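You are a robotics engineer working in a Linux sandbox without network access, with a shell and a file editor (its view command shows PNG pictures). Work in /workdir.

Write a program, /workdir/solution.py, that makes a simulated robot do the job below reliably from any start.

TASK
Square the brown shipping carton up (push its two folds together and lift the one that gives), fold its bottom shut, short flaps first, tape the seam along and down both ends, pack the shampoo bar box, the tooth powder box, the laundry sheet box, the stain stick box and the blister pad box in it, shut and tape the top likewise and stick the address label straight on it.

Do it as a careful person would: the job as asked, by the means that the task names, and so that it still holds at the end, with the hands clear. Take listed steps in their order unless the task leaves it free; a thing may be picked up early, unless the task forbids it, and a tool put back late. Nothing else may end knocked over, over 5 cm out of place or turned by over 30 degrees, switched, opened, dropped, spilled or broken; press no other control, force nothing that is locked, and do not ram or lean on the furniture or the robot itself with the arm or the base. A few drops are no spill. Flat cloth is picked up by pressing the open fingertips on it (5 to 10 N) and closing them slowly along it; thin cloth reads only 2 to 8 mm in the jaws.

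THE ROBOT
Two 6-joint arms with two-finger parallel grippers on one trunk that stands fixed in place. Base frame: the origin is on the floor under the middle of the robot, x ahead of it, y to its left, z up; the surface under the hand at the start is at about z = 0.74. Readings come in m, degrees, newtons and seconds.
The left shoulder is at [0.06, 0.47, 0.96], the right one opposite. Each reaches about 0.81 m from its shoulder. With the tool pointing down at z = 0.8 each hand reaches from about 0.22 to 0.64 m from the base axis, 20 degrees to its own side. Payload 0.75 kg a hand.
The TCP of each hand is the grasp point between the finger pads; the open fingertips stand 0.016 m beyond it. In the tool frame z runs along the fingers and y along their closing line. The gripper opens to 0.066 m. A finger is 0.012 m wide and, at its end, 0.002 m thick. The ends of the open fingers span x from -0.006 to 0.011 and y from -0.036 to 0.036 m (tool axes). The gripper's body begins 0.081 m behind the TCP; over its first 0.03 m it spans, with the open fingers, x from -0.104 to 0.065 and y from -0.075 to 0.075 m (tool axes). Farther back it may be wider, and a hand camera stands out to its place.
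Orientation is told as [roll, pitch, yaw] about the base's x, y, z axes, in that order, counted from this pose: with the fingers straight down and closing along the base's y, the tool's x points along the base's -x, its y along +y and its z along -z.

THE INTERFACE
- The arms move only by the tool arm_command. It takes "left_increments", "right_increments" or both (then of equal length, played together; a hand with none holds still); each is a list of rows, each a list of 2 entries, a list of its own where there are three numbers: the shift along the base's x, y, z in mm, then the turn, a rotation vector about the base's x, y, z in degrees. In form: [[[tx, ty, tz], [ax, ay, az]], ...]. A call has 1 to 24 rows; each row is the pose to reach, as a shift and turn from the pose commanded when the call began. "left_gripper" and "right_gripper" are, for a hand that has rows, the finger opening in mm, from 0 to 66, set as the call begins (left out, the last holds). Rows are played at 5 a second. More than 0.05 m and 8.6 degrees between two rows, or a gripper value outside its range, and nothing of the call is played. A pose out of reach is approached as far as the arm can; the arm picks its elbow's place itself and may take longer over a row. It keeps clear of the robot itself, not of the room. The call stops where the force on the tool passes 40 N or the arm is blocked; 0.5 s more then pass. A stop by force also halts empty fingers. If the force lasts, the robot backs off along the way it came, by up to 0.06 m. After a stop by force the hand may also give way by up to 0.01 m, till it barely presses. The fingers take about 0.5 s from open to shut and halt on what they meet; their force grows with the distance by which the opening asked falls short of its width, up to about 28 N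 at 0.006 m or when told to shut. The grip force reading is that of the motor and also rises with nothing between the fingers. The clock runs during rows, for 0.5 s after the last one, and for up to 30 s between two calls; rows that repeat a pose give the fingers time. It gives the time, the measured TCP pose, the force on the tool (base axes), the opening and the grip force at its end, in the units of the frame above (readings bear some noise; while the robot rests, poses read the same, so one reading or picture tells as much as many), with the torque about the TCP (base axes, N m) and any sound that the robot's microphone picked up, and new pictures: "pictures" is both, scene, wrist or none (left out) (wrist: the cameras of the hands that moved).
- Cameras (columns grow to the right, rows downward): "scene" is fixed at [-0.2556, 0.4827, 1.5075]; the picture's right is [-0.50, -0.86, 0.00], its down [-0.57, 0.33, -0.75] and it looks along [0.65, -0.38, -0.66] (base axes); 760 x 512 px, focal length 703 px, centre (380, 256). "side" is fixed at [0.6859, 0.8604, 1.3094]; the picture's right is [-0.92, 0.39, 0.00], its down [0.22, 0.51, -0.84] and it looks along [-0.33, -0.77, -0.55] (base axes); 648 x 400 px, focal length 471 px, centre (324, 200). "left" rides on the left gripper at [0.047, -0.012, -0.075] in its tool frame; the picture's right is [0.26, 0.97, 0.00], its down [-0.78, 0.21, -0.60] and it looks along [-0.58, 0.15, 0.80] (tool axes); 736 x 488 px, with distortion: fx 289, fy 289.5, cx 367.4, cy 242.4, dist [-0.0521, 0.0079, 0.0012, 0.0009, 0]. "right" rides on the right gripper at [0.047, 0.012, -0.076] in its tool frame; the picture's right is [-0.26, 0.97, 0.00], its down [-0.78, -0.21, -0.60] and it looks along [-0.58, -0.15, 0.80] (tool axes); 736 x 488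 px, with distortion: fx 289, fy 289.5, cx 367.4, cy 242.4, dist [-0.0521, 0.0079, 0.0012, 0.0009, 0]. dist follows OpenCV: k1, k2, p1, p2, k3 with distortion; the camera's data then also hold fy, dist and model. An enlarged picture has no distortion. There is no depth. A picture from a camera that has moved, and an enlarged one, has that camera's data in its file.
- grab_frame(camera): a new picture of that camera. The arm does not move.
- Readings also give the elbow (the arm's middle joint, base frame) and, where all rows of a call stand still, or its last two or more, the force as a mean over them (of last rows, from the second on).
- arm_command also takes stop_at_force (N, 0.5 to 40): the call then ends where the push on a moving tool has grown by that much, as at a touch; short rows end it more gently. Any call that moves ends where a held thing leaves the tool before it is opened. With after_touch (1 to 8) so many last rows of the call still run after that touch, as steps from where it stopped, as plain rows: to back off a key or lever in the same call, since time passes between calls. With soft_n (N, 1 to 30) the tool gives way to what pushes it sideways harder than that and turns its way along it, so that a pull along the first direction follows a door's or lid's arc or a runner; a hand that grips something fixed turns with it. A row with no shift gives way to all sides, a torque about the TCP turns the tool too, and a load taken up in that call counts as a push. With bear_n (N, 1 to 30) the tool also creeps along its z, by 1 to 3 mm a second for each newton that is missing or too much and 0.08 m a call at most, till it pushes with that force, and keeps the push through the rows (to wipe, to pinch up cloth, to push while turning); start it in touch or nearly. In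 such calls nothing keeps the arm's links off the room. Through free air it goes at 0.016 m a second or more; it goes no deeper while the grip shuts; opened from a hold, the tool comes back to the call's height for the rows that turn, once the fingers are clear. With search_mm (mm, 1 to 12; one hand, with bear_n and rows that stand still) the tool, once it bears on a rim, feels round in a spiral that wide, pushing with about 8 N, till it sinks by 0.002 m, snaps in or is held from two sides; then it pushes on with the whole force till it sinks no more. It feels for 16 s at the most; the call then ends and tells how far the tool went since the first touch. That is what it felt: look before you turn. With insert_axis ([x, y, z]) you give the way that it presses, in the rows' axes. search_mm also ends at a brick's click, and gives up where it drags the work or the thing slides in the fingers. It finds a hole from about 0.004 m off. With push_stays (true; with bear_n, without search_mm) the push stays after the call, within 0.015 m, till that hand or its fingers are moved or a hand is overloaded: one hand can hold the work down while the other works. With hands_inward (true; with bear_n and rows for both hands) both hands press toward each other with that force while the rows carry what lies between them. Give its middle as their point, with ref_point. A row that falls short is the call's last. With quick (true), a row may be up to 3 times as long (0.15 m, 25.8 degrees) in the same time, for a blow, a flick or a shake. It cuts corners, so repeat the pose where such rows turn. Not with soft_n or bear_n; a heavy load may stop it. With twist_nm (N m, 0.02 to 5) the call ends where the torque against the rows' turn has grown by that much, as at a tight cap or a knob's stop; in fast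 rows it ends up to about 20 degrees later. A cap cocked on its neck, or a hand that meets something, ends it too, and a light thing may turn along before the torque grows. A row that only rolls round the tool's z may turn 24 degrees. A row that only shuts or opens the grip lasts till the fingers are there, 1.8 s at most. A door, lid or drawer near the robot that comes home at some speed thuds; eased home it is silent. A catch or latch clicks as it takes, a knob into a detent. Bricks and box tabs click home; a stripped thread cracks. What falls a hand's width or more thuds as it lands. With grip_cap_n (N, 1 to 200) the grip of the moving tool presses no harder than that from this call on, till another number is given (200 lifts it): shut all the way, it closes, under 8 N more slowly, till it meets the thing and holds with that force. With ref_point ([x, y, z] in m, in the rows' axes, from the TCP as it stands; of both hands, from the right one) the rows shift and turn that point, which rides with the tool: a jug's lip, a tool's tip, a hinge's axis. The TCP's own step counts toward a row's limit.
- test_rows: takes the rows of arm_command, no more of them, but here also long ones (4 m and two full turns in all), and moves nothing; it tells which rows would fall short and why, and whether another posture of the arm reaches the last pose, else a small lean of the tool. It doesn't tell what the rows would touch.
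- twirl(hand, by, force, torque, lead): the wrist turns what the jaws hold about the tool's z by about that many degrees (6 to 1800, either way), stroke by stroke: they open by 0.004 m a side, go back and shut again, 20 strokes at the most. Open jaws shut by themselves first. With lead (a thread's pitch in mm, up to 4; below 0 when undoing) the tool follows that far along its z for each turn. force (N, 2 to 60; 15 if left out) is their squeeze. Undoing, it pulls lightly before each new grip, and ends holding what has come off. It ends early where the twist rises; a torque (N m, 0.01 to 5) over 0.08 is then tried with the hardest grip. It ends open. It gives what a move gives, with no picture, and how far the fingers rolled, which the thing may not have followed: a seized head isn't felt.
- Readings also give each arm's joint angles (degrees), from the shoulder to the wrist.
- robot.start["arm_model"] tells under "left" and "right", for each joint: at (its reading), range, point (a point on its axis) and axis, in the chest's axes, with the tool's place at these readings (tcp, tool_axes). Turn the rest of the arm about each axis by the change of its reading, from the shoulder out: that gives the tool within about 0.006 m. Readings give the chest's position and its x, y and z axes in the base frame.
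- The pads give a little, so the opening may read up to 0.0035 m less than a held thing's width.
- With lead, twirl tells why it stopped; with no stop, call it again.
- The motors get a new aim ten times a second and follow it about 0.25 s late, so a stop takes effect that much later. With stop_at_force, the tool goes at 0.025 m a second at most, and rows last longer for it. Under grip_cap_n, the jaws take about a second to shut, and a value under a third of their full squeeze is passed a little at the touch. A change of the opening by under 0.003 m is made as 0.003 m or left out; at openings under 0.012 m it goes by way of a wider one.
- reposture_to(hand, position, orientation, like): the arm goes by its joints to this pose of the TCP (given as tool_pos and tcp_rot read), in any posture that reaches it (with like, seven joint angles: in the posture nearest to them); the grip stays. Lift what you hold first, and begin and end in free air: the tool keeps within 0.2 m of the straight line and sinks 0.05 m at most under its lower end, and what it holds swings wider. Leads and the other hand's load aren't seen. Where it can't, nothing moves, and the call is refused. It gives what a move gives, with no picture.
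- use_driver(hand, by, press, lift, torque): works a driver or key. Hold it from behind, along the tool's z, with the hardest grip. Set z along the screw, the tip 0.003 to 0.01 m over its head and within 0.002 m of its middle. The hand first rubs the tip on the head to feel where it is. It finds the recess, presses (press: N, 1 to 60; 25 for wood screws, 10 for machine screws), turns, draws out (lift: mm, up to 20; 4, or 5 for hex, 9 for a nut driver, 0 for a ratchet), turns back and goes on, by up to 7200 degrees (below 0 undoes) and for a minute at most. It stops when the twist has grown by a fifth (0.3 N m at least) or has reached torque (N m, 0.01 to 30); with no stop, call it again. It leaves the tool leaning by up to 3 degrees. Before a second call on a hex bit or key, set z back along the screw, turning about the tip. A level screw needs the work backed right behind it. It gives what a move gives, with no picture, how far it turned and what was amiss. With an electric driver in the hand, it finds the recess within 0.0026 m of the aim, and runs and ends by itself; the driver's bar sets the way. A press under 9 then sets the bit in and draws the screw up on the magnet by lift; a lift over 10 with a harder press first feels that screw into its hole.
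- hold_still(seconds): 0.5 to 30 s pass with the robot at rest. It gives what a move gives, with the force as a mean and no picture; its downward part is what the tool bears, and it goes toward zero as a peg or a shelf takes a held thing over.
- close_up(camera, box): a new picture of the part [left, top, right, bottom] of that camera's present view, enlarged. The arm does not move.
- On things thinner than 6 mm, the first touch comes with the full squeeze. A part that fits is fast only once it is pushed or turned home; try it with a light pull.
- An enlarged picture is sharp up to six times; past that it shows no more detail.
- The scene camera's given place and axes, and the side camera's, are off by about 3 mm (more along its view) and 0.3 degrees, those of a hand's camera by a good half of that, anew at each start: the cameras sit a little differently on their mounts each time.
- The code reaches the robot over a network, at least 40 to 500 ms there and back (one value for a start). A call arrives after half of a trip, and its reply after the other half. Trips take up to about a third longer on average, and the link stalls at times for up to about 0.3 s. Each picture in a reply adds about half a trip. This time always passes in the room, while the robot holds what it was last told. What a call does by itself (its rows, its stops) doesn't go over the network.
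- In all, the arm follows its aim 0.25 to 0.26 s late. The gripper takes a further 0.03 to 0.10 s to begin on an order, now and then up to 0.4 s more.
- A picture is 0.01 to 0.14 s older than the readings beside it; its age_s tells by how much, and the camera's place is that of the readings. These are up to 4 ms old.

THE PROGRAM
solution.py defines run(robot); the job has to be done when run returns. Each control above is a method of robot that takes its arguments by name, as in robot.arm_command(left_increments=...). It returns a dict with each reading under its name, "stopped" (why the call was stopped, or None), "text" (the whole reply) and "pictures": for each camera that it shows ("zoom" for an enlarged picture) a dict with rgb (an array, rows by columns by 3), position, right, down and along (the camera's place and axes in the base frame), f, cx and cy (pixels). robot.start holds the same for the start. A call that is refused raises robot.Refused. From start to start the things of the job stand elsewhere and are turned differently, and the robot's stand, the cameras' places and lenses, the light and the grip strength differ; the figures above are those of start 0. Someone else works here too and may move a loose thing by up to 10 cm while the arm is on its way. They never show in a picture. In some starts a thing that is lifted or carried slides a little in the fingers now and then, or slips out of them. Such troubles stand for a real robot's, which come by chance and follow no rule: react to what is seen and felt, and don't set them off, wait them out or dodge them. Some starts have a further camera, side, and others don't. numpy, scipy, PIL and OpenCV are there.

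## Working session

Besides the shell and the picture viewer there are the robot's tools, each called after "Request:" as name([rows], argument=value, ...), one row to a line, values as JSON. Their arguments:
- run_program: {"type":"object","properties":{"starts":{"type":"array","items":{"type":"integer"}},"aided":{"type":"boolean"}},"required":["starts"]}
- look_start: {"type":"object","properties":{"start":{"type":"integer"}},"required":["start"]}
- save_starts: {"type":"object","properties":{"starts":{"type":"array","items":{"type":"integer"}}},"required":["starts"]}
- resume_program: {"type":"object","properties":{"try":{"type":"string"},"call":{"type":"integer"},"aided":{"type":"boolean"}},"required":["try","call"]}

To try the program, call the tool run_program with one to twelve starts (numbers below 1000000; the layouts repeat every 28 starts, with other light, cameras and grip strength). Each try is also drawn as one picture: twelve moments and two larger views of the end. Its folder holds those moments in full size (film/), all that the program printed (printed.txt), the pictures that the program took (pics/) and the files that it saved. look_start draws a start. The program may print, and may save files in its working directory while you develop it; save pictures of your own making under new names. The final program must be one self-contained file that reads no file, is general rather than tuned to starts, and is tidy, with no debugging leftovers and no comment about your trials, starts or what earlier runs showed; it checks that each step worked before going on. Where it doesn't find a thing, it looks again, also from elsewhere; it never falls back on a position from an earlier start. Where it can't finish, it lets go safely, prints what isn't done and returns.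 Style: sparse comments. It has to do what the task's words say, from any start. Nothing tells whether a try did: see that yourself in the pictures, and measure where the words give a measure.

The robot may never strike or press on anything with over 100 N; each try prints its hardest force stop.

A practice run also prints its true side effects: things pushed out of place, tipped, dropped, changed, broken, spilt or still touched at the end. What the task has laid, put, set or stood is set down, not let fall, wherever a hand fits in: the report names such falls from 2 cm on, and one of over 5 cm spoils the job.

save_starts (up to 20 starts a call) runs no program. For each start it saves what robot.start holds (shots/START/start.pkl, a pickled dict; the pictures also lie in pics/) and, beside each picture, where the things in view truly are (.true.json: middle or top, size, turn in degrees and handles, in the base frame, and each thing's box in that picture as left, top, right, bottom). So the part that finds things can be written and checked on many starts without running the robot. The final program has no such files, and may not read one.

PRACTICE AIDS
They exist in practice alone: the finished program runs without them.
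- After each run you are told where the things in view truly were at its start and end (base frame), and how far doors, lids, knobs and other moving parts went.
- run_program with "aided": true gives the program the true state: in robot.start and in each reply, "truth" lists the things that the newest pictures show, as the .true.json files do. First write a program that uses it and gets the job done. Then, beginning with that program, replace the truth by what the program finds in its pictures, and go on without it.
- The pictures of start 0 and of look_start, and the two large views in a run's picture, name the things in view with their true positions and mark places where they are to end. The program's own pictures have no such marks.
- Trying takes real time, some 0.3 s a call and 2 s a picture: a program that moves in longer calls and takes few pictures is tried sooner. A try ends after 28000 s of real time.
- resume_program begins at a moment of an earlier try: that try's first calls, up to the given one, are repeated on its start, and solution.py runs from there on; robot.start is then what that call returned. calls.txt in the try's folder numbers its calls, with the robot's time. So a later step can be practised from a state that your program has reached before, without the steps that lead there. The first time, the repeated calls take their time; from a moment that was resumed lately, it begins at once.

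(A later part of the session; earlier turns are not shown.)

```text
truly, parts that move: brown shipping carton back bottom flap turns from 90 (shut) to 0 (open) degrees: 0 at the start, -7.2 to 90.3 on the way, 90.3 at the end; brown shipping carton back wall turns from 90 (shut) to 0 (open) degrees: 178 at the start, 45 to 178 on the way, 89.2 at the end; brown shipping carton front bottom flap turns from 90 (shut) to 0 (open) degrees: 0 at the start, -3.8 to 90.3 on the way, 90.3 at the end; brown shipping carton left bottom flap turns from 90 (shut) to 0 (open) degrees: 0 at the start, 0 to 105.1 on the way, 90 at the end; brown shipping carton left wall turns from 90 (shut) to 0 (open) degrees: 2 at the start, 2 to 135 on the way, 90.8 at the end; brown shipping carton back top flap turns from 90 (shut) to 0 (open) degrees: 0 at the start, -1 to 2.5 on the way, 1.9 at the end; brown shipping carton front top flap turns from 90 (shut) to 0 (open) degrees: 0 at the start, -0.8 to 1.1 on the way, -0.8 at the end; brown shipping carton left top flap turns from 90 (shut) to 0 (open) degrees: 0 at the start, 0 to 0 on the way, 0 at the end
Gave up: the tape gun is not to be seen where it should be. Not done: tape the bottom's second half; lay the carton over; set it upright; pack the shampoo bar box; pack the tooth powder box; pack the blister pad box; pack the stain stick box; pack the laundry sheet box; fold the top's short flaps; bend the top's long flaps in; shut the top; tape the top's first half; turn the carton; tape the top's second half; lay the label on; press it down

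start 219183: the program ran to its end; ended at 403 s after 299 calls; force stops 5, the hardest at 40 N; side effects: none; picture: runs/068_start219183/film.png
truly, at the start (base frame, m): brown shipping carton middle [0.42, 0.161, 0.742], turned -113.0 degrees; shampoo bar box middle [0.474, 0.63, 0.757], turned 33.0 degrees; brown shipping carton inside top [0.379, 0.179, 0.828], turned -113.0 degrees; tooth powder box middle [0.329, 0.606, 0.758], turned 56.0 degrees; laundry sheet box middle [0.29, 0.402, 0.755], turned 141.0 degrees; stain stick box middle [0.515, 0.398, 0.756], turned -81.0 degrees; blister pad box middle [0.522, 0.535, 0.753], turned -90.0 degrees; address label middle [0.453, -0.387, 0.815], turned -83.0 degrees; brown shipping carton back bottom flap middle [0.266, 0.042, 0.752], turned to 0.0 degrees (shut 90.0, open 0.0); brown shipping carton right bottom flap middle [0.256, 0.008, 0.745], turned to -0.0 degrees (shut 90.0, open 0.0); brown shipping carton back wall middle [0.353, 0.005, 0.752], turned to 178.0 degrees (shut 90.0, open 0.0); brown shipping carton front bottom flap middle [0.334, 0.198, 0.742], turned to 0.0 degrees (shut 90.0, open 0.0); brown shipping carton back top flap middle [0.439, -0.032, 0.752], turned to 0.0 degrees (shut 90.0, open 0.0); brown shipping carton left bottom flap middle [0.351, 0.229, 0.749], turned to 0.0 degrees (shut 90.0, open 0.0); brown shipping carton left wall middle [0.434, 0.193, 0.749], turned to 2.0 degrees (shut 90.0, open 0.0); brown shipping carton front top flap middle [0.506, 0.124, 0.742], turned to 0.0 degrees (shut 90.0, open 0.0)
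truly, at the end (base frame, m): brown shipping carton middle [0.384, 0.188, 0.742], turned -94.0 degrees; shampoo bar box middle [0.474, 0.63, 0.757], turned 33.0 degrees; brown shipping carton inside top [0.339, 0.191, 0.828], turned -94.0 degrees; tooth powder box middle [0.329, 0.606, 0.758], turned 56.0 degrees; laundry sheet box middle [0.384, 0.461, 0.755], turned -2.0 degrees; stain stick box middle [0.515, 0.398, 0.756], turned -81.0 degrees; blister pad box middle [0.522, 0.535, 0.753], turned -90.0 degrees; address label middle [0.453, -0.387, 0.815], turned -83.0 degrees; brown shipping carton left wall middle [0.386, 0.223, 0.749], turned to 2.6 degrees (shut 90.0, open 0.0); brown shipping carton left bottom flap middle [0.297, 0.229, 0.75], turned to -0.6 degrees (shut 90.0, open 0.0); brown shipping carton left top flap middle [0.476, 0.217, 0.75], turned to -0.2 degrees (shut 90.0, open 0.0); brown shipping carton back wall middle [0.372, 0.018, 0.753], turned to 177.4 degrees (shut 90.0, open 0.0); brown shipping carton front bottom flap middle [0.29, 0.194, 0.742], turned to 0.9 degrees (shut 90.0, open 0.0); brown shipping carton back top flap middle [0.466, 0.012, 0.754], turned to -0.4 degrees (shut 90.0, open 0.0); brown shipping carton back bottom flap middle [0.279, 0.025, 0.753], turned to -0.2 degrees (shut 90.0, open 0.0); brown shipping carton front top flap middle [0.478, 0.181, 0.742], turned to 0.6 degrees (shut 90.0, open 0.0)
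truly, parts that move: brown shipping carton back bottom flap turns from 90 (shut) to 0 (open) degrees: 0 at the start, -0.2 to 0.1 on the way, -0.2 at the end; brown shipping carton right bottom flap turns from 90 (shut) to 0 (open) degrees: -0 at the start, -0 to 0.5 on the way, 0.4 at the end; brown shipping carton back wall turns from 90 (shut) to 0 (open) degrees: 178 at the start, 126.8 to 178 on the way, 177.4 at the end; brown shipping carton front bottom flap turns from 90 (shut) to 0 (open) degrees: 0 at the start, 0 to 1.2 on the way, 0.9 at the end; brown shipping carton back top flap turns from 90 (shut) to 0 (open) degrees: 0 at the start, -0.7 to 0.4 on the way, -0.4 at the end; brown shipping carton left bottom flap turns from 90 (shut) to 0 (open) degrees: 0 at the start, -0.7 to 0 on the way, -0.6 at the end; brown shipping carton left wall turns from 90 (shut) to 0 (open) degrees: 2 at the start, 2 to 53.2 on the way, 2.6 at the end; brown shipping carton front top flap turns from 90 (shut) to 0 (open) degrees: 0 at the start, 0 to 1 on the way, 0.6 at the end
Gave up: the arms were stopped: stopped in row 3 (left hand): the force on the tool passed its limit at 40 N (the readings are from after the stop); the commanded pose is now the measured one. Not done: square the carton up; stand it on end; fold the bottom's short flaps; bend the bottom's long flaps in; shut the bottom; tape the bottom's first half; turn the carton; tape the bottom's second half; lay the carton over; set it upright; pack the shampoo bar box; pack the tooth powder box; pack the blister pad box; pack the stain stick box; pack the laundry sheet box; fold the top's short flaps; bend the top's long flaps in; shut the top; tape the top's first half; turn the carton; tape the top's second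 half; lay the label on; press it down

start 911920: the program ran to its end; ended at 981 s after 691 calls; force stops 0; side effects: none; picture: runs/068_start911920/film.png
truly, at the start (base frame, m): brown shipping carton middle [0.388, 0.211, 0.742], turned -78.0 degrees; shampoo bar box middle [0.255, 0.381, 0.757], turned -14.0 degrees; brown shipping carton inside top [0.344, 0.202, 0.828], turned -78.0 degrees; tooth powder box middle [0.357, 0.591, 0.758], turned 81.0 degrees; laundry sheet box middle [0.485, 0.535, 0.755], turned 62.0 degrees; stain stick box middle [0.367, 0.47, 0.756], turned 58.0 degrees; blister pad box middle [0.599, 0.232, 0.753], turned 137.0 degrees; address label middle [0.472, -0.349, 0.815], turned -79.0 degrees; brown shipping carton back bottom flap middle [0.331, 0.025, 0.752], turned to 0.0 degrees (shut 90.0, open 0.0); brown shipping carton back wall middle [0.423, 0.045, 0.752], turned to 178.0 degrees (shut 90.0, open 0.0); brown shipping carton front bottom flap middle [0.296, 0.191, 0.742], turned to 0.0 degrees (shut 90.0, open 0.0); brown shipping carton left bottom flap middle [0.292, 0.226, 0.749], turned to 0.0 degrees (shut 90.0, open 0.0); brown shipping carton back top flap middle [0.515, 0.064, 0.752], turned to 0.0 degrees (shut 90.0, open 0.0); brown shipping carton left wall middle [0.38, 0.245, 0.749], turned to 2.0 degrees (shut 90.0, open 0.0); brown shipping carton left top flap middle [0.468, 0.264, 0.749], turned to 0.0 degrees (shut 90.0, open 0.0); brown shipping carton front top flap middle [0.479, 0.23, 0.742], turned to 0.0 degrees (shut 90.0, open 0.0)
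truly, at the end (base frame, m): brown shipping carton middle [0.468, 0.01, 0.792], turned -88.0 degrees; laundry sheet box middle [0.376, 0.006, 0.795], turned 114.0 degrees; address label middle [0.339, 0.012, 0.845], turned 2.0 degrees; brown shipping carton right top flap middle [0.384, -0.071, 0.839], turned to 90.0 degrees (shut 90.0, open 0.0); brown shipping carton right wall middle [0.385, -0.114, 0.792], turned to 90.0 degrees (shut 90.0, open 0.0); brown shipping carton left top flap middle [0.379, 0.086, 0.839], turned to 90.0 degrees (shut 90.0, open 0.0); brown shipping carton left wall middle [0.377, 0.129, 0.792], turned to 90.0 degrees (shut 90.0, open 0.0); label feeder middle [0.498, -0.344, 0.777], turned -79.0 degrees; brown shipping carton back top flap middle [0.338, 0.006, 0.843], turned to 90.2 degrees (shut 90.0, open 0.0); red tape gun middle [0.499, -0.207, 0.769], turned 1.0 degrees; brown shipping carton front top flap middle [0.425, 0.009, 0.843], turned to 90.2 degrees (shut 90.0, open 0.0); brown shipping carton back wall middle [0.294, 0.005, 0.792], turned to 90.0 degrees (shut 90.0, open 0.0); brown shipping carton back bottom flap middle [0.338, 0.006, 0.742], turned to 90.0 degrees (shut 90.0, open 0.0)
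truly, parts that move: brown shipping carton back bottom flap turns from 90 (shut) to 0 (open) degrees: 0 at the start, -7.8 to 90.3 on the way, 90 at the end; brown shipping carton back wall turns from 90 (shut) to 0 (open) degrees: 178 at the start, 45 to 178 on the way, 90 at the end; brown shipping carton front bottom flap turns from 90 (shut) to 0 (open) degrees: 0 at the start, -3.4 to 90.3 on the way, 90 at the end; brown shipping carton left bottom flap turns from 90 (shut) to 0 (open) degrees: 0 at the start, 0 to 104.3 on the way, 89.8 at the end; brown shipping carton back top flap turns from 90 (shut) to 0 (open) degrees: 0 at the start, -1.3 to 90.3 on the way, 90.2 at the end; brown shipping carton left wall turns from 90 (shut) to 0 (open) degrees: 2 at the start, 2 to 135 on the way, 90 at the end; brown shipping carton left top flap turns from 90 (shut) to 0 (open) degrees: 0 at the start, 0 to 106.1 on the way, 90 at the end; brown shipping carton front top flap turns from 90 (shut) to 0 (open) degrees: 0 at the start, -1 to 90.3 on the way, 90.2 at the end

start 827613: the program ran to its end; ended at 1242 s after 879 calls; force stops 4, the hardest at 40 N; side effects: none; picture: runs/068_start827613/film.png
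truly, at the start (base frame, m): brown shipping carton middle [0.293, 0.069, 0.742], turned -90.0 degrees; shampoo bar box middle [0.388, 0.483, 0.757], turned 154.0 degrees; brown shipping carton inside top [0.249, 0.069, 0.828], turned -90.0 degrees; tooth powder box middle [0.26, 0.483, 0.758], turned -83.0 degrees; laundry sheet box middle [0.318, 0.314, 0.755], turned -169.0 degrees; stain stick box middle [0.579, 0.354, 0.756], turned -153.0 degrees; blister pad box middle [0.564, 0.072, 0.753], turned -122.0 degrees; address label middle [0.527, -0.458, 0.815], turned -69.0 degrees; brown shipping carton back top flap middle [0.386, -0.102, 0.752], turned to 0.0 degrees (shut 90.0, open 0.0); brown shipping carton back wall middle [0.292, -0.101, 0.752], turned to 178.0 degrees (shut 90.0, open 0.0); brown shipping carton front top flap middle [0.387, 0.068, 0.742], turned to 0.0 degrees (shut 90.0, open 0.0); brown shipping carton left top flap middle [0.383, 0.103, 0.749], turned to 0.0 degrees (shut 90.0, open 0.0); brown shipping carton left wall middle [0.293, 0.104, 0.749], turned to 2.0 degrees (shut 90.0, open 0.0); brown shipping carton back bottom flap middle [0.198, -0.1, 0.752], turned to 0.0 degrees (shut 90.0, open 0.0); brown shipping carton front bottom flap middle [0.199, 0.07, 0.742], turned to 0.0 degrees (shut 90.0, open 0.0); brown shipping carton left bottom flap middle [0.203, 0.105, 0.749], turned to 0.0 degrees (shut 90.0, open 0.0)
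truly, at the end (base frame, m): brown shipping carton middle [0.47, 0.032, 0.792], turned -87.0 degrees; tooth powder box middle [0.418, 0.09, 0.765], turned -89.0 degrees; laundry sheet box middle [0.375, 0.018, 0.795], turned 116.0 degrees; address label middle [0.342, 0.03, 0.845], turned 3.0 degrees; red tape gun middle [0.377, -0.292, 0.769], turned -3.0 degrees; brown shipping carton right top flap middle [0.387, -0.052, 0.839], turned to 90.0 degrees (shut 90.0, open 0.0); brown shipping carton right wall middle [0.39, -0.095, 0.792], turned to 89.6 degrees (shut 90.0, open 0.0); brown shipping carton left top flap middle [0.379, 0.105, 0.839], turned to 90.0 degrees (shut 90.0, open 0.0); brown shipping carton left wall middle [0.376, 0.148, 0.792], turned to 89.6 degrees (shut 90.0, open 0.0); brown shipping carton back top flap middle [0.339, 0.023, 0.843], turned to 90.2 degrees (shut 90.0, open 0.0); brown shipping carton front top flap middle [0.426, 0.029, 0.843], turned to 90.2 degrees (shut 90.0, open 0.0); brown shipping carton back wall middle [0.296, 0.021, 0.792], turned to 90.4 degrees (shut 90.0, open 0.0); brown shipping carton back bottom flap middle [0.339, 0.023, 0.742], turned to 90.0 degrees (shut 90.0, open 0.0); label feeder middle [0.551, -0.449, 0.777], turned -69.0 degrees; brown shipping carton front bottom flap middle [0.426, 0.029, 0.742], turned to 90.0 degrees (shut 90.0, open 0.0)
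truly, parts that move: brown shipping carton back top flap turns from 90 (shut) to 0 (open) degrees: 0 at the start, 0 to 90.3 on the way, 90.2 at the end; brown shipping carton back wall turns from 90 (shut) to 0 (open) degrees: 178 at the start, 45 to 178 on the way, 90.4 at the end; brown shipping carton front top flap turns from 90 (shut) to 0 (open) degrees: 0 at the start, -1.6 to 90.3 on the way, 90.2 at the end; brown shipping carton left top flap turns from 90 (shut) to 0 (open) degrees: 0 at the start, -0.2 to 106.5 on the way, 90 at the end; brown shipping carton left wall turns from 90 (shut) to 0 (open) degrees: 2 at the start, 2 to 135 on the way, 89.6 at the end; brown shipping carton back bottom flap turns from 90 (shut) to 0 (open) degrees: 0 at the start, -9.9 to 90.3 on the way, 90 at the end; brown shipping carton front bottom flap turns from 90 (shut) to 0 (open) degrees: 0 at the start, -3.2 to 90.3 on the way, 90 at the end; brown shipping carton left bottom flap turns from 90 (shut) to 0 (open) degrees: 0 at the start, -0.2 to 104.6 on the way, 89.7 at the end

start 869392: the program ran to its end; ended at 1210 s after 819 calls; force stops 1, the hardest at 40 N; side effects: none; picture: runs/068_start869392/film.png
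truly, at the start (base frame, m): brown shipping carton middle [0.445, 0.155, 0.742], turned -79.0 degrees; shampoo bar box middle [0.383, 0.396, 0.757], turned 177.0 degrees; brown shipping carton inside top [0.401, 0.146, 0.828], turned -79.0 degrees; tooth powder box middle [0.276, 0.374, 0.758], turned 128.0 degrees; laundry sheet box middle [0.403, 0.503, 0.755], turned 143.0 degrees; stain stick box middle [0.683, 0.212, 0.756], turned 96.0 degrees; blister pad box middle [0.617, 0.356, 0.753], turned -146.0 degrees; address label middle [0.391, -0.39, 0.815], turned -116.0 degrees; brown shipping carton back bottom flap middle [0.386, -0.03, 0.752], turned to 0.0 degrees (shut 90.0, open 0.0); brown shipping carton front bottom flap middle [0.353, 0.136, 0.742], turned to 0.0 degrees (shut 90.0, open 0.0); brown shipping carton back wall middle [0.478, -0.012, 0.752], turned to 178.0 degrees (shut 90.0, open 0.0); brown shipping carton left bottom flap middle [0.35, 0.171, 0.749], turned to 0.0 degrees (shut 90.0, open 0.0); brown shipping carton left wall middle [0.438, 0.189, 0.749], turned to 2.0 degrees (shut 90.0, open 0.0); brown shipping carton back top flap middle [0.57, 0.007, 0.752], turned to 0.0 degrees (shut 90.0, open 0.0); brown shipping carton left top flap middle [0.526, 0.207, 0.749], turned to 0.0 degrees (shut 90.0, open 0.0); brown shipping carton front top flap middle [0.537, 0.173, 0.742], turned to 0.0 degrees (shut 90.0, open 0.0)
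truly, at the end (base frame, m): brown shipping carton middle [0.473, 0.018, 0.792], turned -87.0 degrees; laundry sheet box middle [0.383, 0.009, 0.795], turned 116.0 degrees; address label middle [0.343, 0.02, 0.845], turned 4.0 degrees; brown shipping carton right top flap middle [0.392, -0.062, 0.839], turned to 90.0 degrees (shut 90.0, open 0.0); brown shipping carton right wall middle [0.393, -0.106, 0.792], turned to 91.9 degrees (shut 90.0, open 0.0); brown shipping carton left top flap middle [0.381, 0.095, 0.839], turned to 90.0 degrees (shut 90.0, open 0.0); brown shipping carton left wall middle [0.38, 0.138, 0.792], turned to 91.9 degrees (shut 90.0, open 0.0); label feeder middle [0.414, -0.401, 0.777], turned -116.0 degrees; brown shipping carton back top flap middle [0.343, 0.017, 0.843], turned to 90.2 degrees (shut 90.0, open 0.0); brown shipping carton front top flap middle [0.43, 0.015, 0.843], turned to 90.2 degrees (shut 90.0, open 0.0); red tape gun middle [0.539, -0.229, 0.769], turned -9.0 degrees; brown shipping carton back wall middle [0.299, 0.014, 0.792], turned to 88.1 degrees (shut 90.0, open 0.0); brown shipping carton back bottom flap middle [0.343, 0.017, 0.742], turned to 90.0 degrees (shut 90.0, open 0.0); brown shipping carton front bottom flap middle [0.43, 0.015, 0.742], turned to 90.0 degrees (shut 90.0, open 0.0)
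truly, parts that move: brown shipping carton back bottom flap turns from 90 (shut) to 0 (open) degrees: 0 at the start, -8.8 to 90.3 on the way, 90 at the end; brown shipping carton front bottom flap turns from 90 (shut) to 0 (open) degrees: 0 at the start, -3.8 to 90.3 on the way, 90 at the end; brown shipping carton back wall turns from 90 (shut) to 0 (open) degrees: 178 at the start, 45 to 178 on the way, 88.1 at the end; brown shipping carton left bottom flap turns from 90 (shut) to 0 (open) degrees: 0 at the start, 0 to 106.3 on the way, 89.7 at the end; brown shipping carton left wall turns from 90 (shut) to 0 (open) degrees: 2 at the start, 2 to 135 on the way, 91.9 at the end; brown shipping carton back top flap turns from 90 (shut) to 0 (open) degrees: 0 at the start, 0 to 90.3 on the way, 90.2 at the end; brown shipping carton left top flap turns from 90 (shut) to 0 (open) degrees: 0 at the start, 0 to 104 on the way, 90 at the end; brown shipping carton front top flap turns from 90 (shut) to 0 (open) degrees: 0 at the start, -1.5 to 90.3 on the way, 90.2 at the end

start 699399: the program ran to its end; ended at 236 s after 195 calls; force stops 1, the hardest at 40 N; side effects: none; picture: runs/068_start699399/film.png
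truly, at the start (base frame, m): brown shipping carton middle [0.436, 0.22, 0.742], turned -89.0 degrees; shampoo bar box middle [0.632, 0.488, 0.757], turned -11.0 degrees; brown shipping carton inside top [0.391, 0.219, 0.828], turned -89.0 degrees; tooth powder box middle [0.495, 0.569, 0.758], turned 104.0 degrees; laundry sheet box middle [0.375, 0.467, 0.755], turned 158.0 degrees; stain stick box middle [0.647, 0.148, 0.756], turned 90.0 degrees; blister pad box middle [0.704, 0.355, 0.753], turned 129.0 degrees; address label middle [0.683, -0.309, 0.815], turned -81.0 degrees; brown shipping carton back bottom flap middle [0.345, 0.049, 0.752], turned to 0.0 degrees (shut 90.0, open 0.0); brown shipping carton back wall middle [0.439, 0.05, 0.752], turned to 178.0 degrees (shut 90.0, open 0.0); brown shipping carton front bottom flap middle [0.342, 0.218, 0.742], turned to 0.0 degrees (shut 90.0, open 0.0); brown shipping carton left bottom flap middle [0.346, 0.254, 0.749], turned to 0.0 degrees (shut 90.0, open 0.0); brown shipping carton back top flap middle [0.533, 0.052, 0.752], turned to 0.0 degrees (shut 90.0, open 0.0); brown shipping carton left wall middle [0.435, 0.255, 0.749], turned to 2.0 degrees (shut 90.0, open 0.0); red tape gun middle [0.465, -0.184, 0.769], turned 7.0 degrees; brown shipping carton left top flap middle [0.525, 0.257, 0.749], turned to 0.0 degrees (shut 90.0, open 0.0)
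truly, at the end (base frame, m): brown shipping carton middle [0.387, 0.159, 0.743], turned -89.0 degrees; shampoo bar box middle [0.632, 0.488, 0.757], turned -11.0 degrees; brown shipping carton inside top [0.34, 0.159, 0.829], turned -89.0 degrees; tooth powder box middle [0.495, 0.569, 0.758], turned 104.0 degrees; laundry sheet box middle [0.375, 0.467, 0.755], turned 158.0 degrees; stain stick box middle [0.606, 0.171, 0.756], turned 91.0 degrees; blister pad box middle [0.403, 0.653, 0.753], turned -126.0 degrees; address label middle [0.683, -0.309, 0.815], turned -81.0 degrees; brown shipping carton back bottom flap middle [0.294, -0.005, 0.795], turned to 0.0 degrees (shut 90.0, open 0.0); brown shipping carton back wall middle [0.388, -0.004, 0.797], turned to 163.4 degrees (shut 90.0, open 0.0); brown shipping carton right bottom flap middle [0.299, -0.044, 0.767], turned to 0.1 degrees (shut 90.0, open 0.0); brown shipping carton left bottom flap middle [0.296, 0.197, 0.77], turned to -0.2 degrees (shut 90.0, open 0.0); brown shipping carton left wall middle [0.385, 0.198, 0.771], turned to 16.6 degrees (shut 90.0, open 0.0); brown shipping carton back top flap middle [0.481, -0.003, 0.799], turned to -0.8 degrees (shut 90.0, open 0.0); brown shipping carton front bottom flap middle [0.293, 0.157, 0.742], turned to 1.1 degrees (shut 90.0, open 0.0); brown shipping carton right top flap middle [0.479, -0.042, 0.772], turned to 1.5 degrees (shut 90.0, open 0.0)
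truly, parts that move: brown shipping carton back bottom flap turns from 90 (shut) to 0 (open) degrees: 0 at the start, 0 to 0 on the way, 0 at the end; brown shipping carton back wall turns from 90 (shut) to 0 (open) degrees: 178 at the start, 136.7 to 178 on the way, 163.4 at the end; brown shipping carton front bottom flap turns from 90 (shut) to 0 (open) degrees: 0 at the start, 0 to 1.1 on the way, 1.1 at the end; brown shipping carton left bottom flap turns from 90 (shut) to 0 (open) degrees: 0 at the start, -0.2 to 0 on the way, -0.2 at the end; brown shipping carton back top flap turns from 90 (shut) to 0 (open) degrees: 0 at the start, -0.8 to 0 on the way, -0.8 at the end; brown shipping carton left wall turns from 90 (shut) to 0 (open) degrees: 2 at the start, 2 to 43.3 on the way, 16.6 at the end; brown shipping carton left top flap turns from 90 (shut) to 0 (open) degrees: 0 at the start, 0 to 0.4 on the way, 0.3 at the end; brown shipping carton front top flap turns from 90 (shut) to 0 (open) degrees: 0 at the start, 0 to 0 on the way, 0 at the end
Gave up: the flat carton is not to be seen where it should be. Not done: square the carton up; stand it on end; fold the bottom's short flaps; bend the bottom's long flaps in; shut the bottom; tape the bottom's first half; turn the carton; tape the bottom's second half; lay the carton over; set it upright; pack the shampoo bar box; pack the tooth powder box; pack the blister pad box; pack the stain stick box; pack the laundry sheet box; fold the top's short flaps; bend the top's long flaps in; shut the top; tape the top's first half; turn the carton; tape the top's second half; lay the label on; press it down

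start 388059: the program ran to its end; ended at 1481 s after 957 calls; force stops 0; side effects: none; picture: runs/068_start388059/film.png
truly, at the start (base frame, m): brown shipping carton middle [0.324, 0.037, 0.742], turned 10.0 degrees; shampoo bar box middle [0.353, 0.503, 0.757], turned -129.0 degrees; brown shipping carton inside top [0.332, -0.007, 0.828], turned 10.0 degrees; tooth powder box middle [0.271, 0.274, 0.758], turned 21.0 degrees; laundry sheet box middle [0.389, 0.354, 0.755], turned -87.0 degrees; stain stick box middle [0.465, 0.292, 0.756], turned -97.0 degrees; blister pad box middle [0.508, 0.456, 0.753], turned 89.0 degrees; address label middle [0.439, -0.463, 0.815], turned -128.0 degrees; brown shipping carton left bottom flap middle [0.306, -0.058, 0.749], turned to 0.0 degrees (shut 90.0, open 0.0); brown shipping carton left wall middle [0.29, 0.03, 0.749], turned to 2.0 degrees (shut 90.0, open 0.0); brown shipping carton front bottom flap middle [0.341, -0.056, 0.742], turned to 0.0 degrees (shut 90.0, open 0.0); brown shipping carton left top flap middle [0.274, 0.119, 0.749], turned to 0.0 degrees (shut 90.0, open 0.0); brown shipping carton front top flap middle [0.308, 0.129, 0.742], turned to 0.0 degrees (shut 90.0, open 0.0); brown shipping carton back top flap middle [0.475, 0.159, 0.752], turned to 0.0 degrees (shut 90.0, open 0.0); brown shipping carton right top flap middle [0.51, 0.162, 0.745], turned to -0.0 degrees (shut 90.0, open 0.0); brown shipping carton back bottom flap middle [0.508, -0.025, 0.752], turned to 0.0 degrees (shut 90.0, open 0.0)
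truly, at the end (base frame, m): brown shipping carton middle [0.471, 0.038, 0.792], turned -85.0 degrees; address label middle [0.344, 0.034, 0.845], turned 5.0 degrees; brown shipping carton right top flap middle [0.392, -0.045, 0.839], turned to 90.0 degrees (shut 90.0, open 0.0); brown shipping carton left top flap middle [0.376, 0.111, 0.839], turned to 90.0 degrees (shut 90.0, open 0.0); brown shipping carton left wall middle [0.373, 0.154, 0.792], turned to 91.7 degrees (shut 90.0, open 0.0); brown shipping carton right wall middle [0.394, -0.088, 0.792], turned to 91.7 degrees (shut 90.0, open 0.0); red tape gun middle [0.429, -0.296, 0.769], turned 0.0 degrees; brown shipping carton back top flap middle [0.34, 0.032, 0.843], turned to 90.3 degrees (shut 90.0, open 0.0); brown shipping carton front top flap middle [0.428, 0.034, 0.843], turned to 90.2 degrees (shut 90.0, open 0.0); brown shipping carton back wall middle [0.297, 0.028, 0.792], turned to 88.3 degrees (shut 90.0, open 0.0); label feeder middle [0.46, -0.479, 0.777], turned -128.0 degrees; brown shipping carton back bottom flap middle [0.34, 0.032, 0.742], turned to 90.0 degrees (shut 90.0, open 0.0); brown shipping carton front bottom flap middle [0.428, 0.034, 0.742], turned to 90.0 degrees (shut 90.0, open 0.0)
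truly, parts that move: brown shipping carton left bottom flap turns from 90 (shut) to 0 (open) degrees: 0 at the start, 0 to 106.8 on the way, 89.7 at the end; brown shipping carton left wall turns from 90 (shut) to 0 (open) degrees: 2 at the start, 2 to 135 on the way, 91.7 at the end; brown shipping carton front bottom flap turns from 90 (shut) to 0 (open) degrees: 0 at the start, -8.7 to 90.3 on the way, 90 at the end; brown shipping carton left top flap turns from 90 (shut) to 0 (open) degrees: 0 at the start, 0 to 106.2 on the way, 90 at the end; brown shipping carton front top flap turns from 90 (shut) to 0 (open) degrees: 0 at the start, -0.2 to 90.3 on the way, 90.2 at the end; brown shipping carton back top flap turns from 90 (shut) to 0 (open) degrees: 0 at the start, -1.6 to 90.3 on the way, 90.3 at the end; brown shipping carton right top flap turns from 90 (shut) to 0 (open) degrees: -0 at the start, -0 to 105.1 on the way, 90 at the end; brown shipping carton back bottom flap turns from 90 (shut) to 0 (open) degrees: 0 at the start, -11.7 to 90.3 on the way, 90 at the end

start 175041: the program ran to its end; ended at 658 s after 421 calls; force stops 2, the hardest at 47 N; side effects: none; picture: runs/068_start175041/film.png
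truly, at the start (base frame, m): brown shipping carton middle [0.395, -0.134, 0.742], turned -59.0 degrees; shampoo bar box middle [0.316, 0.051, 0.757], turned 86.0 degrees; brown shipping carton inside top [0.357, -0.157, 0.828], turned -59.0 degrees; tooth powder box middle [0.428, 0.084, 0.758], turned 149.0 degrees; laundry sheet box middle [0.46, 0.381, 0.755], turned 138.0 degrees; stain stick box middle [0.525, 0.169, 0.756], turned -19.0 degrees; blister pad box middle [0.658, -0.157, 0.753], turned -106.0 degrees; address label middle [0.679, -0.551, 0.815], turned -89.0 degrees; brown shipping carton back bottom flap middle [0.403, -0.328, 0.752], turned to 0.0 degrees (shut 90.0, open 0.0); brown shipping carton back wall middle [0.483, -0.279, 0.752], turned to 178.0 degrees (shut 90.0, open 0.0); brown shipping carton right bottom flap middle [0.425, -0.356, 0.745], turned to -0.0 degrees (shut 90.0, open 0.0); brown shipping carton front bottom flap middle [0.315, -0.183, 0.742], turned to 0.0 degrees (shut 90.0, open 0.0); brown shipping carton right wall middle [0.502, -0.309, 0.745], turned to 2.0 degrees (shut 90.0, open 0.0); brown shipping carton left bottom flap middle [0.3, -0.151, 0.749], turned to 0.0 degrees (shut 90.0, open 0.0); brown shipping carton left wall middle [0.376, -0.104, 0.749], turned to 2.0 degrees (shut 90.0, open 0.0); brown shipping carton back top flap middle [0.563, -0.23, 0.752], turned to 0.0 degrees (shut 90.0, open 0.0)
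truly, at the end (base frame, m): brown shipping carton middle [0.285, -0.014, 0.876], turned -84.0 degrees; shampoo bar box middle [0.577, 0.438, 0.757], turned -4.0 degrees; brown shipping carton inside top [0.372, -0.005, 0.921], turned -84.0 degrees; tooth powder box middle [0.556, 0.281, 0.758], turned -21.0 degrees; laundry sheet box middle [0.46, 0.381, 0.755], turned 138.0 degrees; stain stick box middle [0.419, 0.3, 0.756], turned -26.0 degrees; blister pad box middle [0.317, 0.42, 0.753], turned -142.0 degrees; address label middle [0.681, -0.551, 0.815], turned -88.0 degrees; brown shipping carton left bottom flap middle [0.365, 0.074, 0.923], turned to 90.0 degrees (shut 90.0, open 0.0); brown shipping carton back bottom flap middle [0.415, 0.001, 0.927], turned to 90.3 degrees (shut 90.0, open 0.0); brown shipping carton front bottom flap middle [0.328, -0.01, 0.927], turned to 90.3 degrees (shut 90.0, open 0.0); brown shipping carton left wall middle [0.36, 0.117, 0.876], turned to 90.6 degrees (shut 90.0, open 0.0); brown shipping carton back wall middle [0.458, 0.005, 0.876], turned to 89.4 degrees (shut 90.0, open 0.0); brown shipping carton right bottom flap middle [0.379, -0.083, 0.923], turned to 90.0 degrees (shut 90.0, open 0.0); brown shipping carton left top flap middle [0.36, 0.117, 0.787], turned to 0.3 degrees (shut 90.0, open 0.0); brown shipping carton right wall middle [0.384, -0.126, 0.876], turned to 90.6 degrees (shut 90.0, open 0.0)
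truly, parts that move: brown shipping carton back bottom flap turns from 90 (shut) to 0 (open) degrees: 0 at the start, -9.5 to 90.3 on the way, 90.3 at the end; brown shipping carton back wall turns from 90 (shut) to 0 (open) degrees: 178 at the start, 45 to 178 on the way, 89.4 at the end; brown shipping carton right bottom flap turns from 90 (shut) to 0 (open) degrees: -0 at the start, -0 to 103.4 on the way, 90 at the end; brown shipping carton front bottom flap turns from 90 (shut) to 0 (open) degrees: 0 at the start, -3.5 to 90.3 on the way, 90.3 at the end; brown shipping carton right wall turns from 90 (shut) to 0 (open) degrees: 2 at the start, 2 to 135 on the way, 90.6 at the end; brown shipping carton left bottom flap turns from 90 (shut) to 0 (open) degrees: 0 at the start, 0 to 106.8 on the way, 90 at the end; brown shipping carton left wall turns from 90 (shut) to 0 (open) degrees: 2 at the start, 2 to 135 on the way, 90.6 at the end; brown shipping carton back top flap turns from 90 (shut) to 0 (open) degrees: 0 at the start, -2.4 to 0.7 on the way, -2.4 at the end
Gave up: the tape gun is not to be seen where it should be. Not done: tape the bottom's first half; turn the carton; tape the bottom's second half; lay the carton over; set it upright; pack the shampoo bar box; pack the tooth powder box; pack the blister pad box; pack the stain stick box; pack the laundry sheet box; fold the top's short flaps; bend the top's long flaps in; shut the top; tape the top's first half; turn the carton; tape the top's second half; lay the label on; press it down

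start 898035: the program ran to its end; ended at 511 s after 352 calls; force stops 8, the hardest at 40 N; side effects: wj carton back bottom is still touched; wj carton front bottom is still touched; wj gun is still touched; picture: runs/068_start898035/film.png
truly, at the start (base frame, m): brown shipping carton middle [0.498, 0.195, 0.742], turned -87.0 degrees; shampoo bar box middle [0.444, 0.383, 0.757], turned -67.0 degrees; brown shipping carton inside top [0.453, 0.193, 0.828], turned -87.0 degrees; tooth powder box middle [0.46, 0.587, 0.758], turned -41.0 degrees; laundry sheet box middle [0.705, 0.459, 0.755], turned 101.0 degrees; stain stick box middle [0.706, 0.176, 0.756], turned -135.0 degrees; blister pad box middle [0.592, 0.396, 0.753], turned -60.0 degrees; address label middle [0.536, -0.395, 0.815], turned -77.0 degrees; brown shipping carton back bottom flap middle [0.412, 0.021, 0.752], turned to 0.0 degrees (shut 90.0, open 0.0); brown shipping carton back wall middle [0.506, 0.025, 0.752], turned to 178.0 degrees (shut 90.0, open 0.0); brown shipping carton front bottom flap middle [0.404, 0.19, 0.742], turned to 0.0 degrees (shut 90.0, open 0.0); brown shipping carton left bottom flap middle [0.406, 0.226, 0.749], turned to 0.0 degrees (shut 90.0, open 0.0); brown shipping carton left wall middle [0.496, 0.23, 0.749], turned to 2.0 degrees (shut 90.0, open 0.0); brown shipping carton back top flap middle [0.6, 0.03, 0.752], turned to 0.0 degrees (shut 90.0, open 0.0); brown shipping carton front top flap middle [0.591, 0.2, 0.742], turned to 0.0 degrees (shut 90.0, open 0.0); brown shipping carton left top flap middle [0.586, 0.234, 0.749], turned to 0.0 degrees (shut 90.0, open 0.0)
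truly, at the end (base frame, m): brown shipping carton middle [0.355, 0.07, 0.872], turned -90.0 degrees; shampoo bar box middle [0.444, 0.383, 0.757], turned -67.0 degrees; brown shipping carton inside top [0.441, 0.071, 0.919], turned -90.0 degrees; tooth powder box middle [0.46, 0.587, 0.758], turned -41.0 degrees; laundry sheet box middle [0.642, 0.46, 0.755], turned 101.0 degrees; stain stick box middle [0.548, 0.656, 0.756], turned 152.0 degrees; blister pad box middle [0.479, 0.481, 0.753], turned 156.0 degrees; address label middle [0.536, -0.395, 0.815], turned -77.0 degrees; brown shipping carton left bottom flap middle [0.44, 0.149, 0.923], turned to 87.7 degrees (shut 90.0, open 0.0); red tape gun middle [0.628, -0.177, 0.865], turned 11.0 degrees; brown shipping carton left wall middle [0.441, 0.193, 0.874], turned to 89.9 degrees (shut 90.0, open 0.0); brown shipping carton front bottom flap middle [0.388, 0.07, 0.949], turned to 54.5 degrees (shut 90.0, open 0.0); brown shipping carton back bottom flap middle [0.491, 0.071, 0.951], turned to 55.1 degrees (shut 90.0, open 0.0); brown shipping carton back wall middle [0.529, 0.071, 0.876], turned to 90.1 degrees (shut 90.0, open 0.0); brown shipping carton left top flap middle [0.443, 0.191, 0.785], turned to 1.6 degrees (shut 90.0, open 0.0); brown shipping carton right wall middle [0.443, -0.051, 0.874], turned to 89.9 degrees (shut 90.0, open 0.0)
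truly, parts that move: brown shipping carton back bottom flap turns from 90 (shut) to 0 (open) degrees: 0 at the start, -9.9 to 90.3 on the way, 55.1 at the end; brown shipping carton back wall turns from 90 (shut) to 0 (open) degrees: 178 at the start, 45 to 178 on the way, 90.1 at the end; brown shipping carton front bottom flap turns from 90 (shut) to 0 (open) degrees: 0 at the start, -3.8 to 90.3 on the way, 54.5 at the end; brown shipping carton left bottom flap turns from 90 (shut) to 0 (open) degrees: 0 at the start, 0 to 105 on the way, 87.7 at the end; brown shipping carton left wall turns from 90 (shut) to 0 (open) degrees: 2 at the start, 2 to 135 on the way, 89.9 at the end; brown shipping carton back top flap turns from 90 (shut) to 0 (open) degrees: 0 at the start, -1.8 to 3.3 on the way, 0.3 at the end; brown shipping carton front top flap turns from 90 (shut) to 0 (open) degrees: 0 at the start, -3.1 to 1.9 on the way, -3.1 at the end; brown shipping carton left top flap turns from 90 (shut) to 0 (open) degrees: 0 at the start, 0 to 2.5 on the way, 1.6 at the end
Gave up: the arms were stopped: stopped in row 3 (right hand): the force on the tool passed its limit at 40 N (the readings are from after the stop); the commanded pose is now the measured one. Not done: tape the bottom's first half; turn the carton; tape the bottom's second half; lay the carton over; set it upright; pack the shampoo bar box; pack the tooth powder box; pack the blister pad box; pack the stain stick box; pack the laundry sheet box; fold the top's short flaps; bend the top's long flaps in; shut the top; tape the top's first half; turn the carton; tape the top's second half; lay the label on; press it down

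start 54817: the program ran to its end; ended at 584 s after 420 calls; force stops 0; side effects: none; picture: runs/068_start54817/film.png
truly, at the start (base frame, m): brown shipping carton middle [0.431, 0.182, 0.742], turned -86.0 degrees; shampoo bar box middle [0.391, 0.42, 0.757], turned -93.0 degrees; brown shipping carton inside top [0.386, 0.179, 0.828], turned -86.0 degrees; tooth powder box middle [0.41, 0.576, 0.758], turned -131.0 degrees; laundry sheet box middle [0.574, 0.414, 0.755], turned -89.0 degrees; stain stick box middle [0.691, 0.47, 0.756], turned -165.0 degrees; blister pad box middle [0.696, 0.264, 0.753], turned 68.0 degrees; address label middle [0.635, -0.369, 0.815], turned -74.0 degrees; brown shipping carton back bottom flap middle [0.349, 0.006, 0.752], turned to 0.0 degrees (shut 90.0, open 0.0); brown shipping carton back wall middle [0.442, 0.012, 0.752], turned to 178.0 degrees (shut 90.0, open 0.0); brown shipping carton front bottom flap middle [0.337, 0.175, 0.742], turned to 0.0 degrees (shut 90.0, open 0.0); brown shipping carton left bottom flap middle [0.338, 0.211, 0.749], turned to 0.0 degrees (shut 90.0, open 0.0); brown shipping carton left wall middle [0.428, 0.217, 0.749], turned to 2.0 degrees (shut 90.0, open 0.0); brown shipping carton back top flap middle [0.536, 0.019, 0.752], turned to 0.0 degrees (shut 90.0, open 0.0); brown shipping carton left top flap middle [0.518, 0.223, 0.749], turned to 0.0 degrees (shut 90.0, open 0.0); brown shipping carton front top flap middle [0.524, 0.188, 0.742], turned to 0.0 degrees (shut 90.0, open 0.0)
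truly, at the end (base frame, m): brown shipping carton middle [0.315, 0.022, 0.876], turned -89.0 degrees; shampoo bar box middle [0.391, 0.42, 0.757], turned -93.0 degrees; brown shipping carton inside top [0.402, 0.023, 0.921], turned -89.0 degrees; tooth powder box middle [0.41, 0.576, 0.758], turned -131.0 degrees; laundry sheet box middle [0.574, 0.414, 0.755], turned -89.0 degrees; stain stick box middle [0.691, 0.47, 0.756], turned -165.0 degrees; blister pad box middle [0.606, 0.292, 0.753], turned 67.0 degrees; address label middle [0.635, -0.369, 0.815], turned -74.0 degrees; brown shipping carton left bottom flap middle [0.402, 0.103, 0.923], turned to 90.0 degrees (shut 90.0, open 0.0); brown shipping carton right bottom flap middle [0.402, -0.054, 0.923], turned to 90.0 degrees (shut 90.0, open 0.0); brown shipping carton left wall middle [0.4, 0.147, 0.876], turned to 91.1 degrees (shut 90.0, open 0.0); brown shipping carton right wall middle [0.403, -0.097, 0.876], turned to 91.1 degrees (shut 90.0, open 0.0); brown shipping carton front bottom flap middle [0.358, 0.023, 0.927], turned to 90.3 degrees (shut 90.0, open 0.0); brown shipping carton back bottom flap middle [0.445, 0.027, 0.927], turned to 90.3 degrees (shut 90.0, open 0.0); brown shipping carton left top flap middle [0.4, 0.147, 0.787], turned to -0.0 degrees (shut 90.0, open 0.0); brown shipping carton right top flap middle [0.403, -0.097, 0.787], turned to 0.0 degrees (shut 90.0, open 0.0)
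truly, parts that move: brown shipping carton back bottom flap turns from 90 (shut) to 0 (open) degrees: 0 at the start, -9.5 to 90.3 on the way, 90.3 at the end; brown shipping carton back wall turns from 90 (shut) to 0 (open) degrees: 178 at the start, 45 to 178 on the way, 88.9 at the end; brown shipping carton front bottom flap turns from 90 (shut) to 0 (open) degrees: 0 at the start, -3.4 to 90.3 on the way, 90.3 at the end; brown shipping carton left bottom flap turns from 90 (shut) to 0 (open) degrees: 0 at the start, 0 to 104.2 on the way, 90 at the end; brown shipping carton left wall turns from 90 (shut) to 0 (open) degrees: 2 at the start, 2 to 135 on the way, 91.1 at the end; brown shipping carton back top flap turns from 90 (shut) to 0 (open) degrees: 0 at the start, -1.3 to 1.4 on the way, -0.5 at the end; brown shipping carton left top flap turns from 90 (shut) to 0 (open) degrees: 0 at the start, 0 to 0 on the way, -0 at the end; brown shipping carton front top flap turns from 90 (shut) to 0 (open) degrees: 0 at the start, -0.9 to 3.4 on the way, 1.8 at the end
Gave up: the tape has a gap. Not done: tape the bottom's first half; turn the carton; tape the bottom's second half; lay the carton over; set it upright; pack the shampoo bar box; pack the tooth powder box; pack the blister pad box; pack the stain stick box; pack the laundry sheet box; fold the top's short flaps; bend the top's long flaps in; shut the top; tape the top's first half; turn the carton; tape the top's second half; lay the label on; press it down
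```

```bash
cd /workdir && ls && ls runs | tail -15 && wc -l src/*.py && cat tools/ev.sh tools/st.sh
```

```text
__pycache__
build.sh
exp
old
pics
runs
shots
solution.py
src
start0
tools
view
067_start40
067_start43
067_start48
068_start118605
068_start175041
068_start219183
068_start249364
068_start388059
068_start470874
068_start54817
068_start699399
068_start827613
068_start869392
068_start898035
068_start911920
   130 src/a_base.py
   184 src/b_arm.py
    91 src/c_cam.py
   117 src/d_robot.py
   142 src/e_fit.py
   149 src/f_things.py
    64 src/f_things2.py
    68 src/g_calib.py
   132 src/h_watch.py
   175 src/i_boxes.py
   153 src/j_square.py
    82 src/k_fold.py
   184 src/l_tape.py
    68 src/m_turn.py
   159 src/n_pack.py
    84 src/o_job.py
  1982 total
#!/bin/bash
# ev.sh RUN [STARTS]: the steps, troubles and bad sightings
cd /workdir; r=$1; shift; for d in $(if [ $# = 0 ]; then ls -d runs/$(printf %03d $r)_start*; else for s in $@; do echo runs/$(printf %03d $r)_start$s; done; fi); do echo "--- $d"; 
awk '/^====/{step=$2" "$3" "$(NF-1)" "$NF; steps=steps" "$3; next} /^!!!!|BAD|NONE|Error|^  File|^end|^  cal|^NOTE/{print "   ("step")", $0} END{print "   steps:" steps}' $d/log.txt | sed -e 's/(the readings are.*//' -e 's/; the commanded.*//' -e 's/, / /g' | cut -c1-${W:-170}; done
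#!/bin/bash
# st.sh RUN START STEP [width] [sed]: the log of a step
cd /workdir; awk -v k=$3 '/^====/{on=($3==k)} on' runs/$(printf %03d $1)_start$2/log.txt | sed -e 's/stopped in row \([0-9]* (.\).*measured one/STOP \1/' -e 's/ r=\[[^]]*\]//g' -e 's/ q=\[[^]]*\]//g' -e 's/  */ /g' -e "${5:-s/# f=[^ ]* c=[0-9]* C=[^/]*[^ ]*//}" | cut -c1-${4:-200}
```

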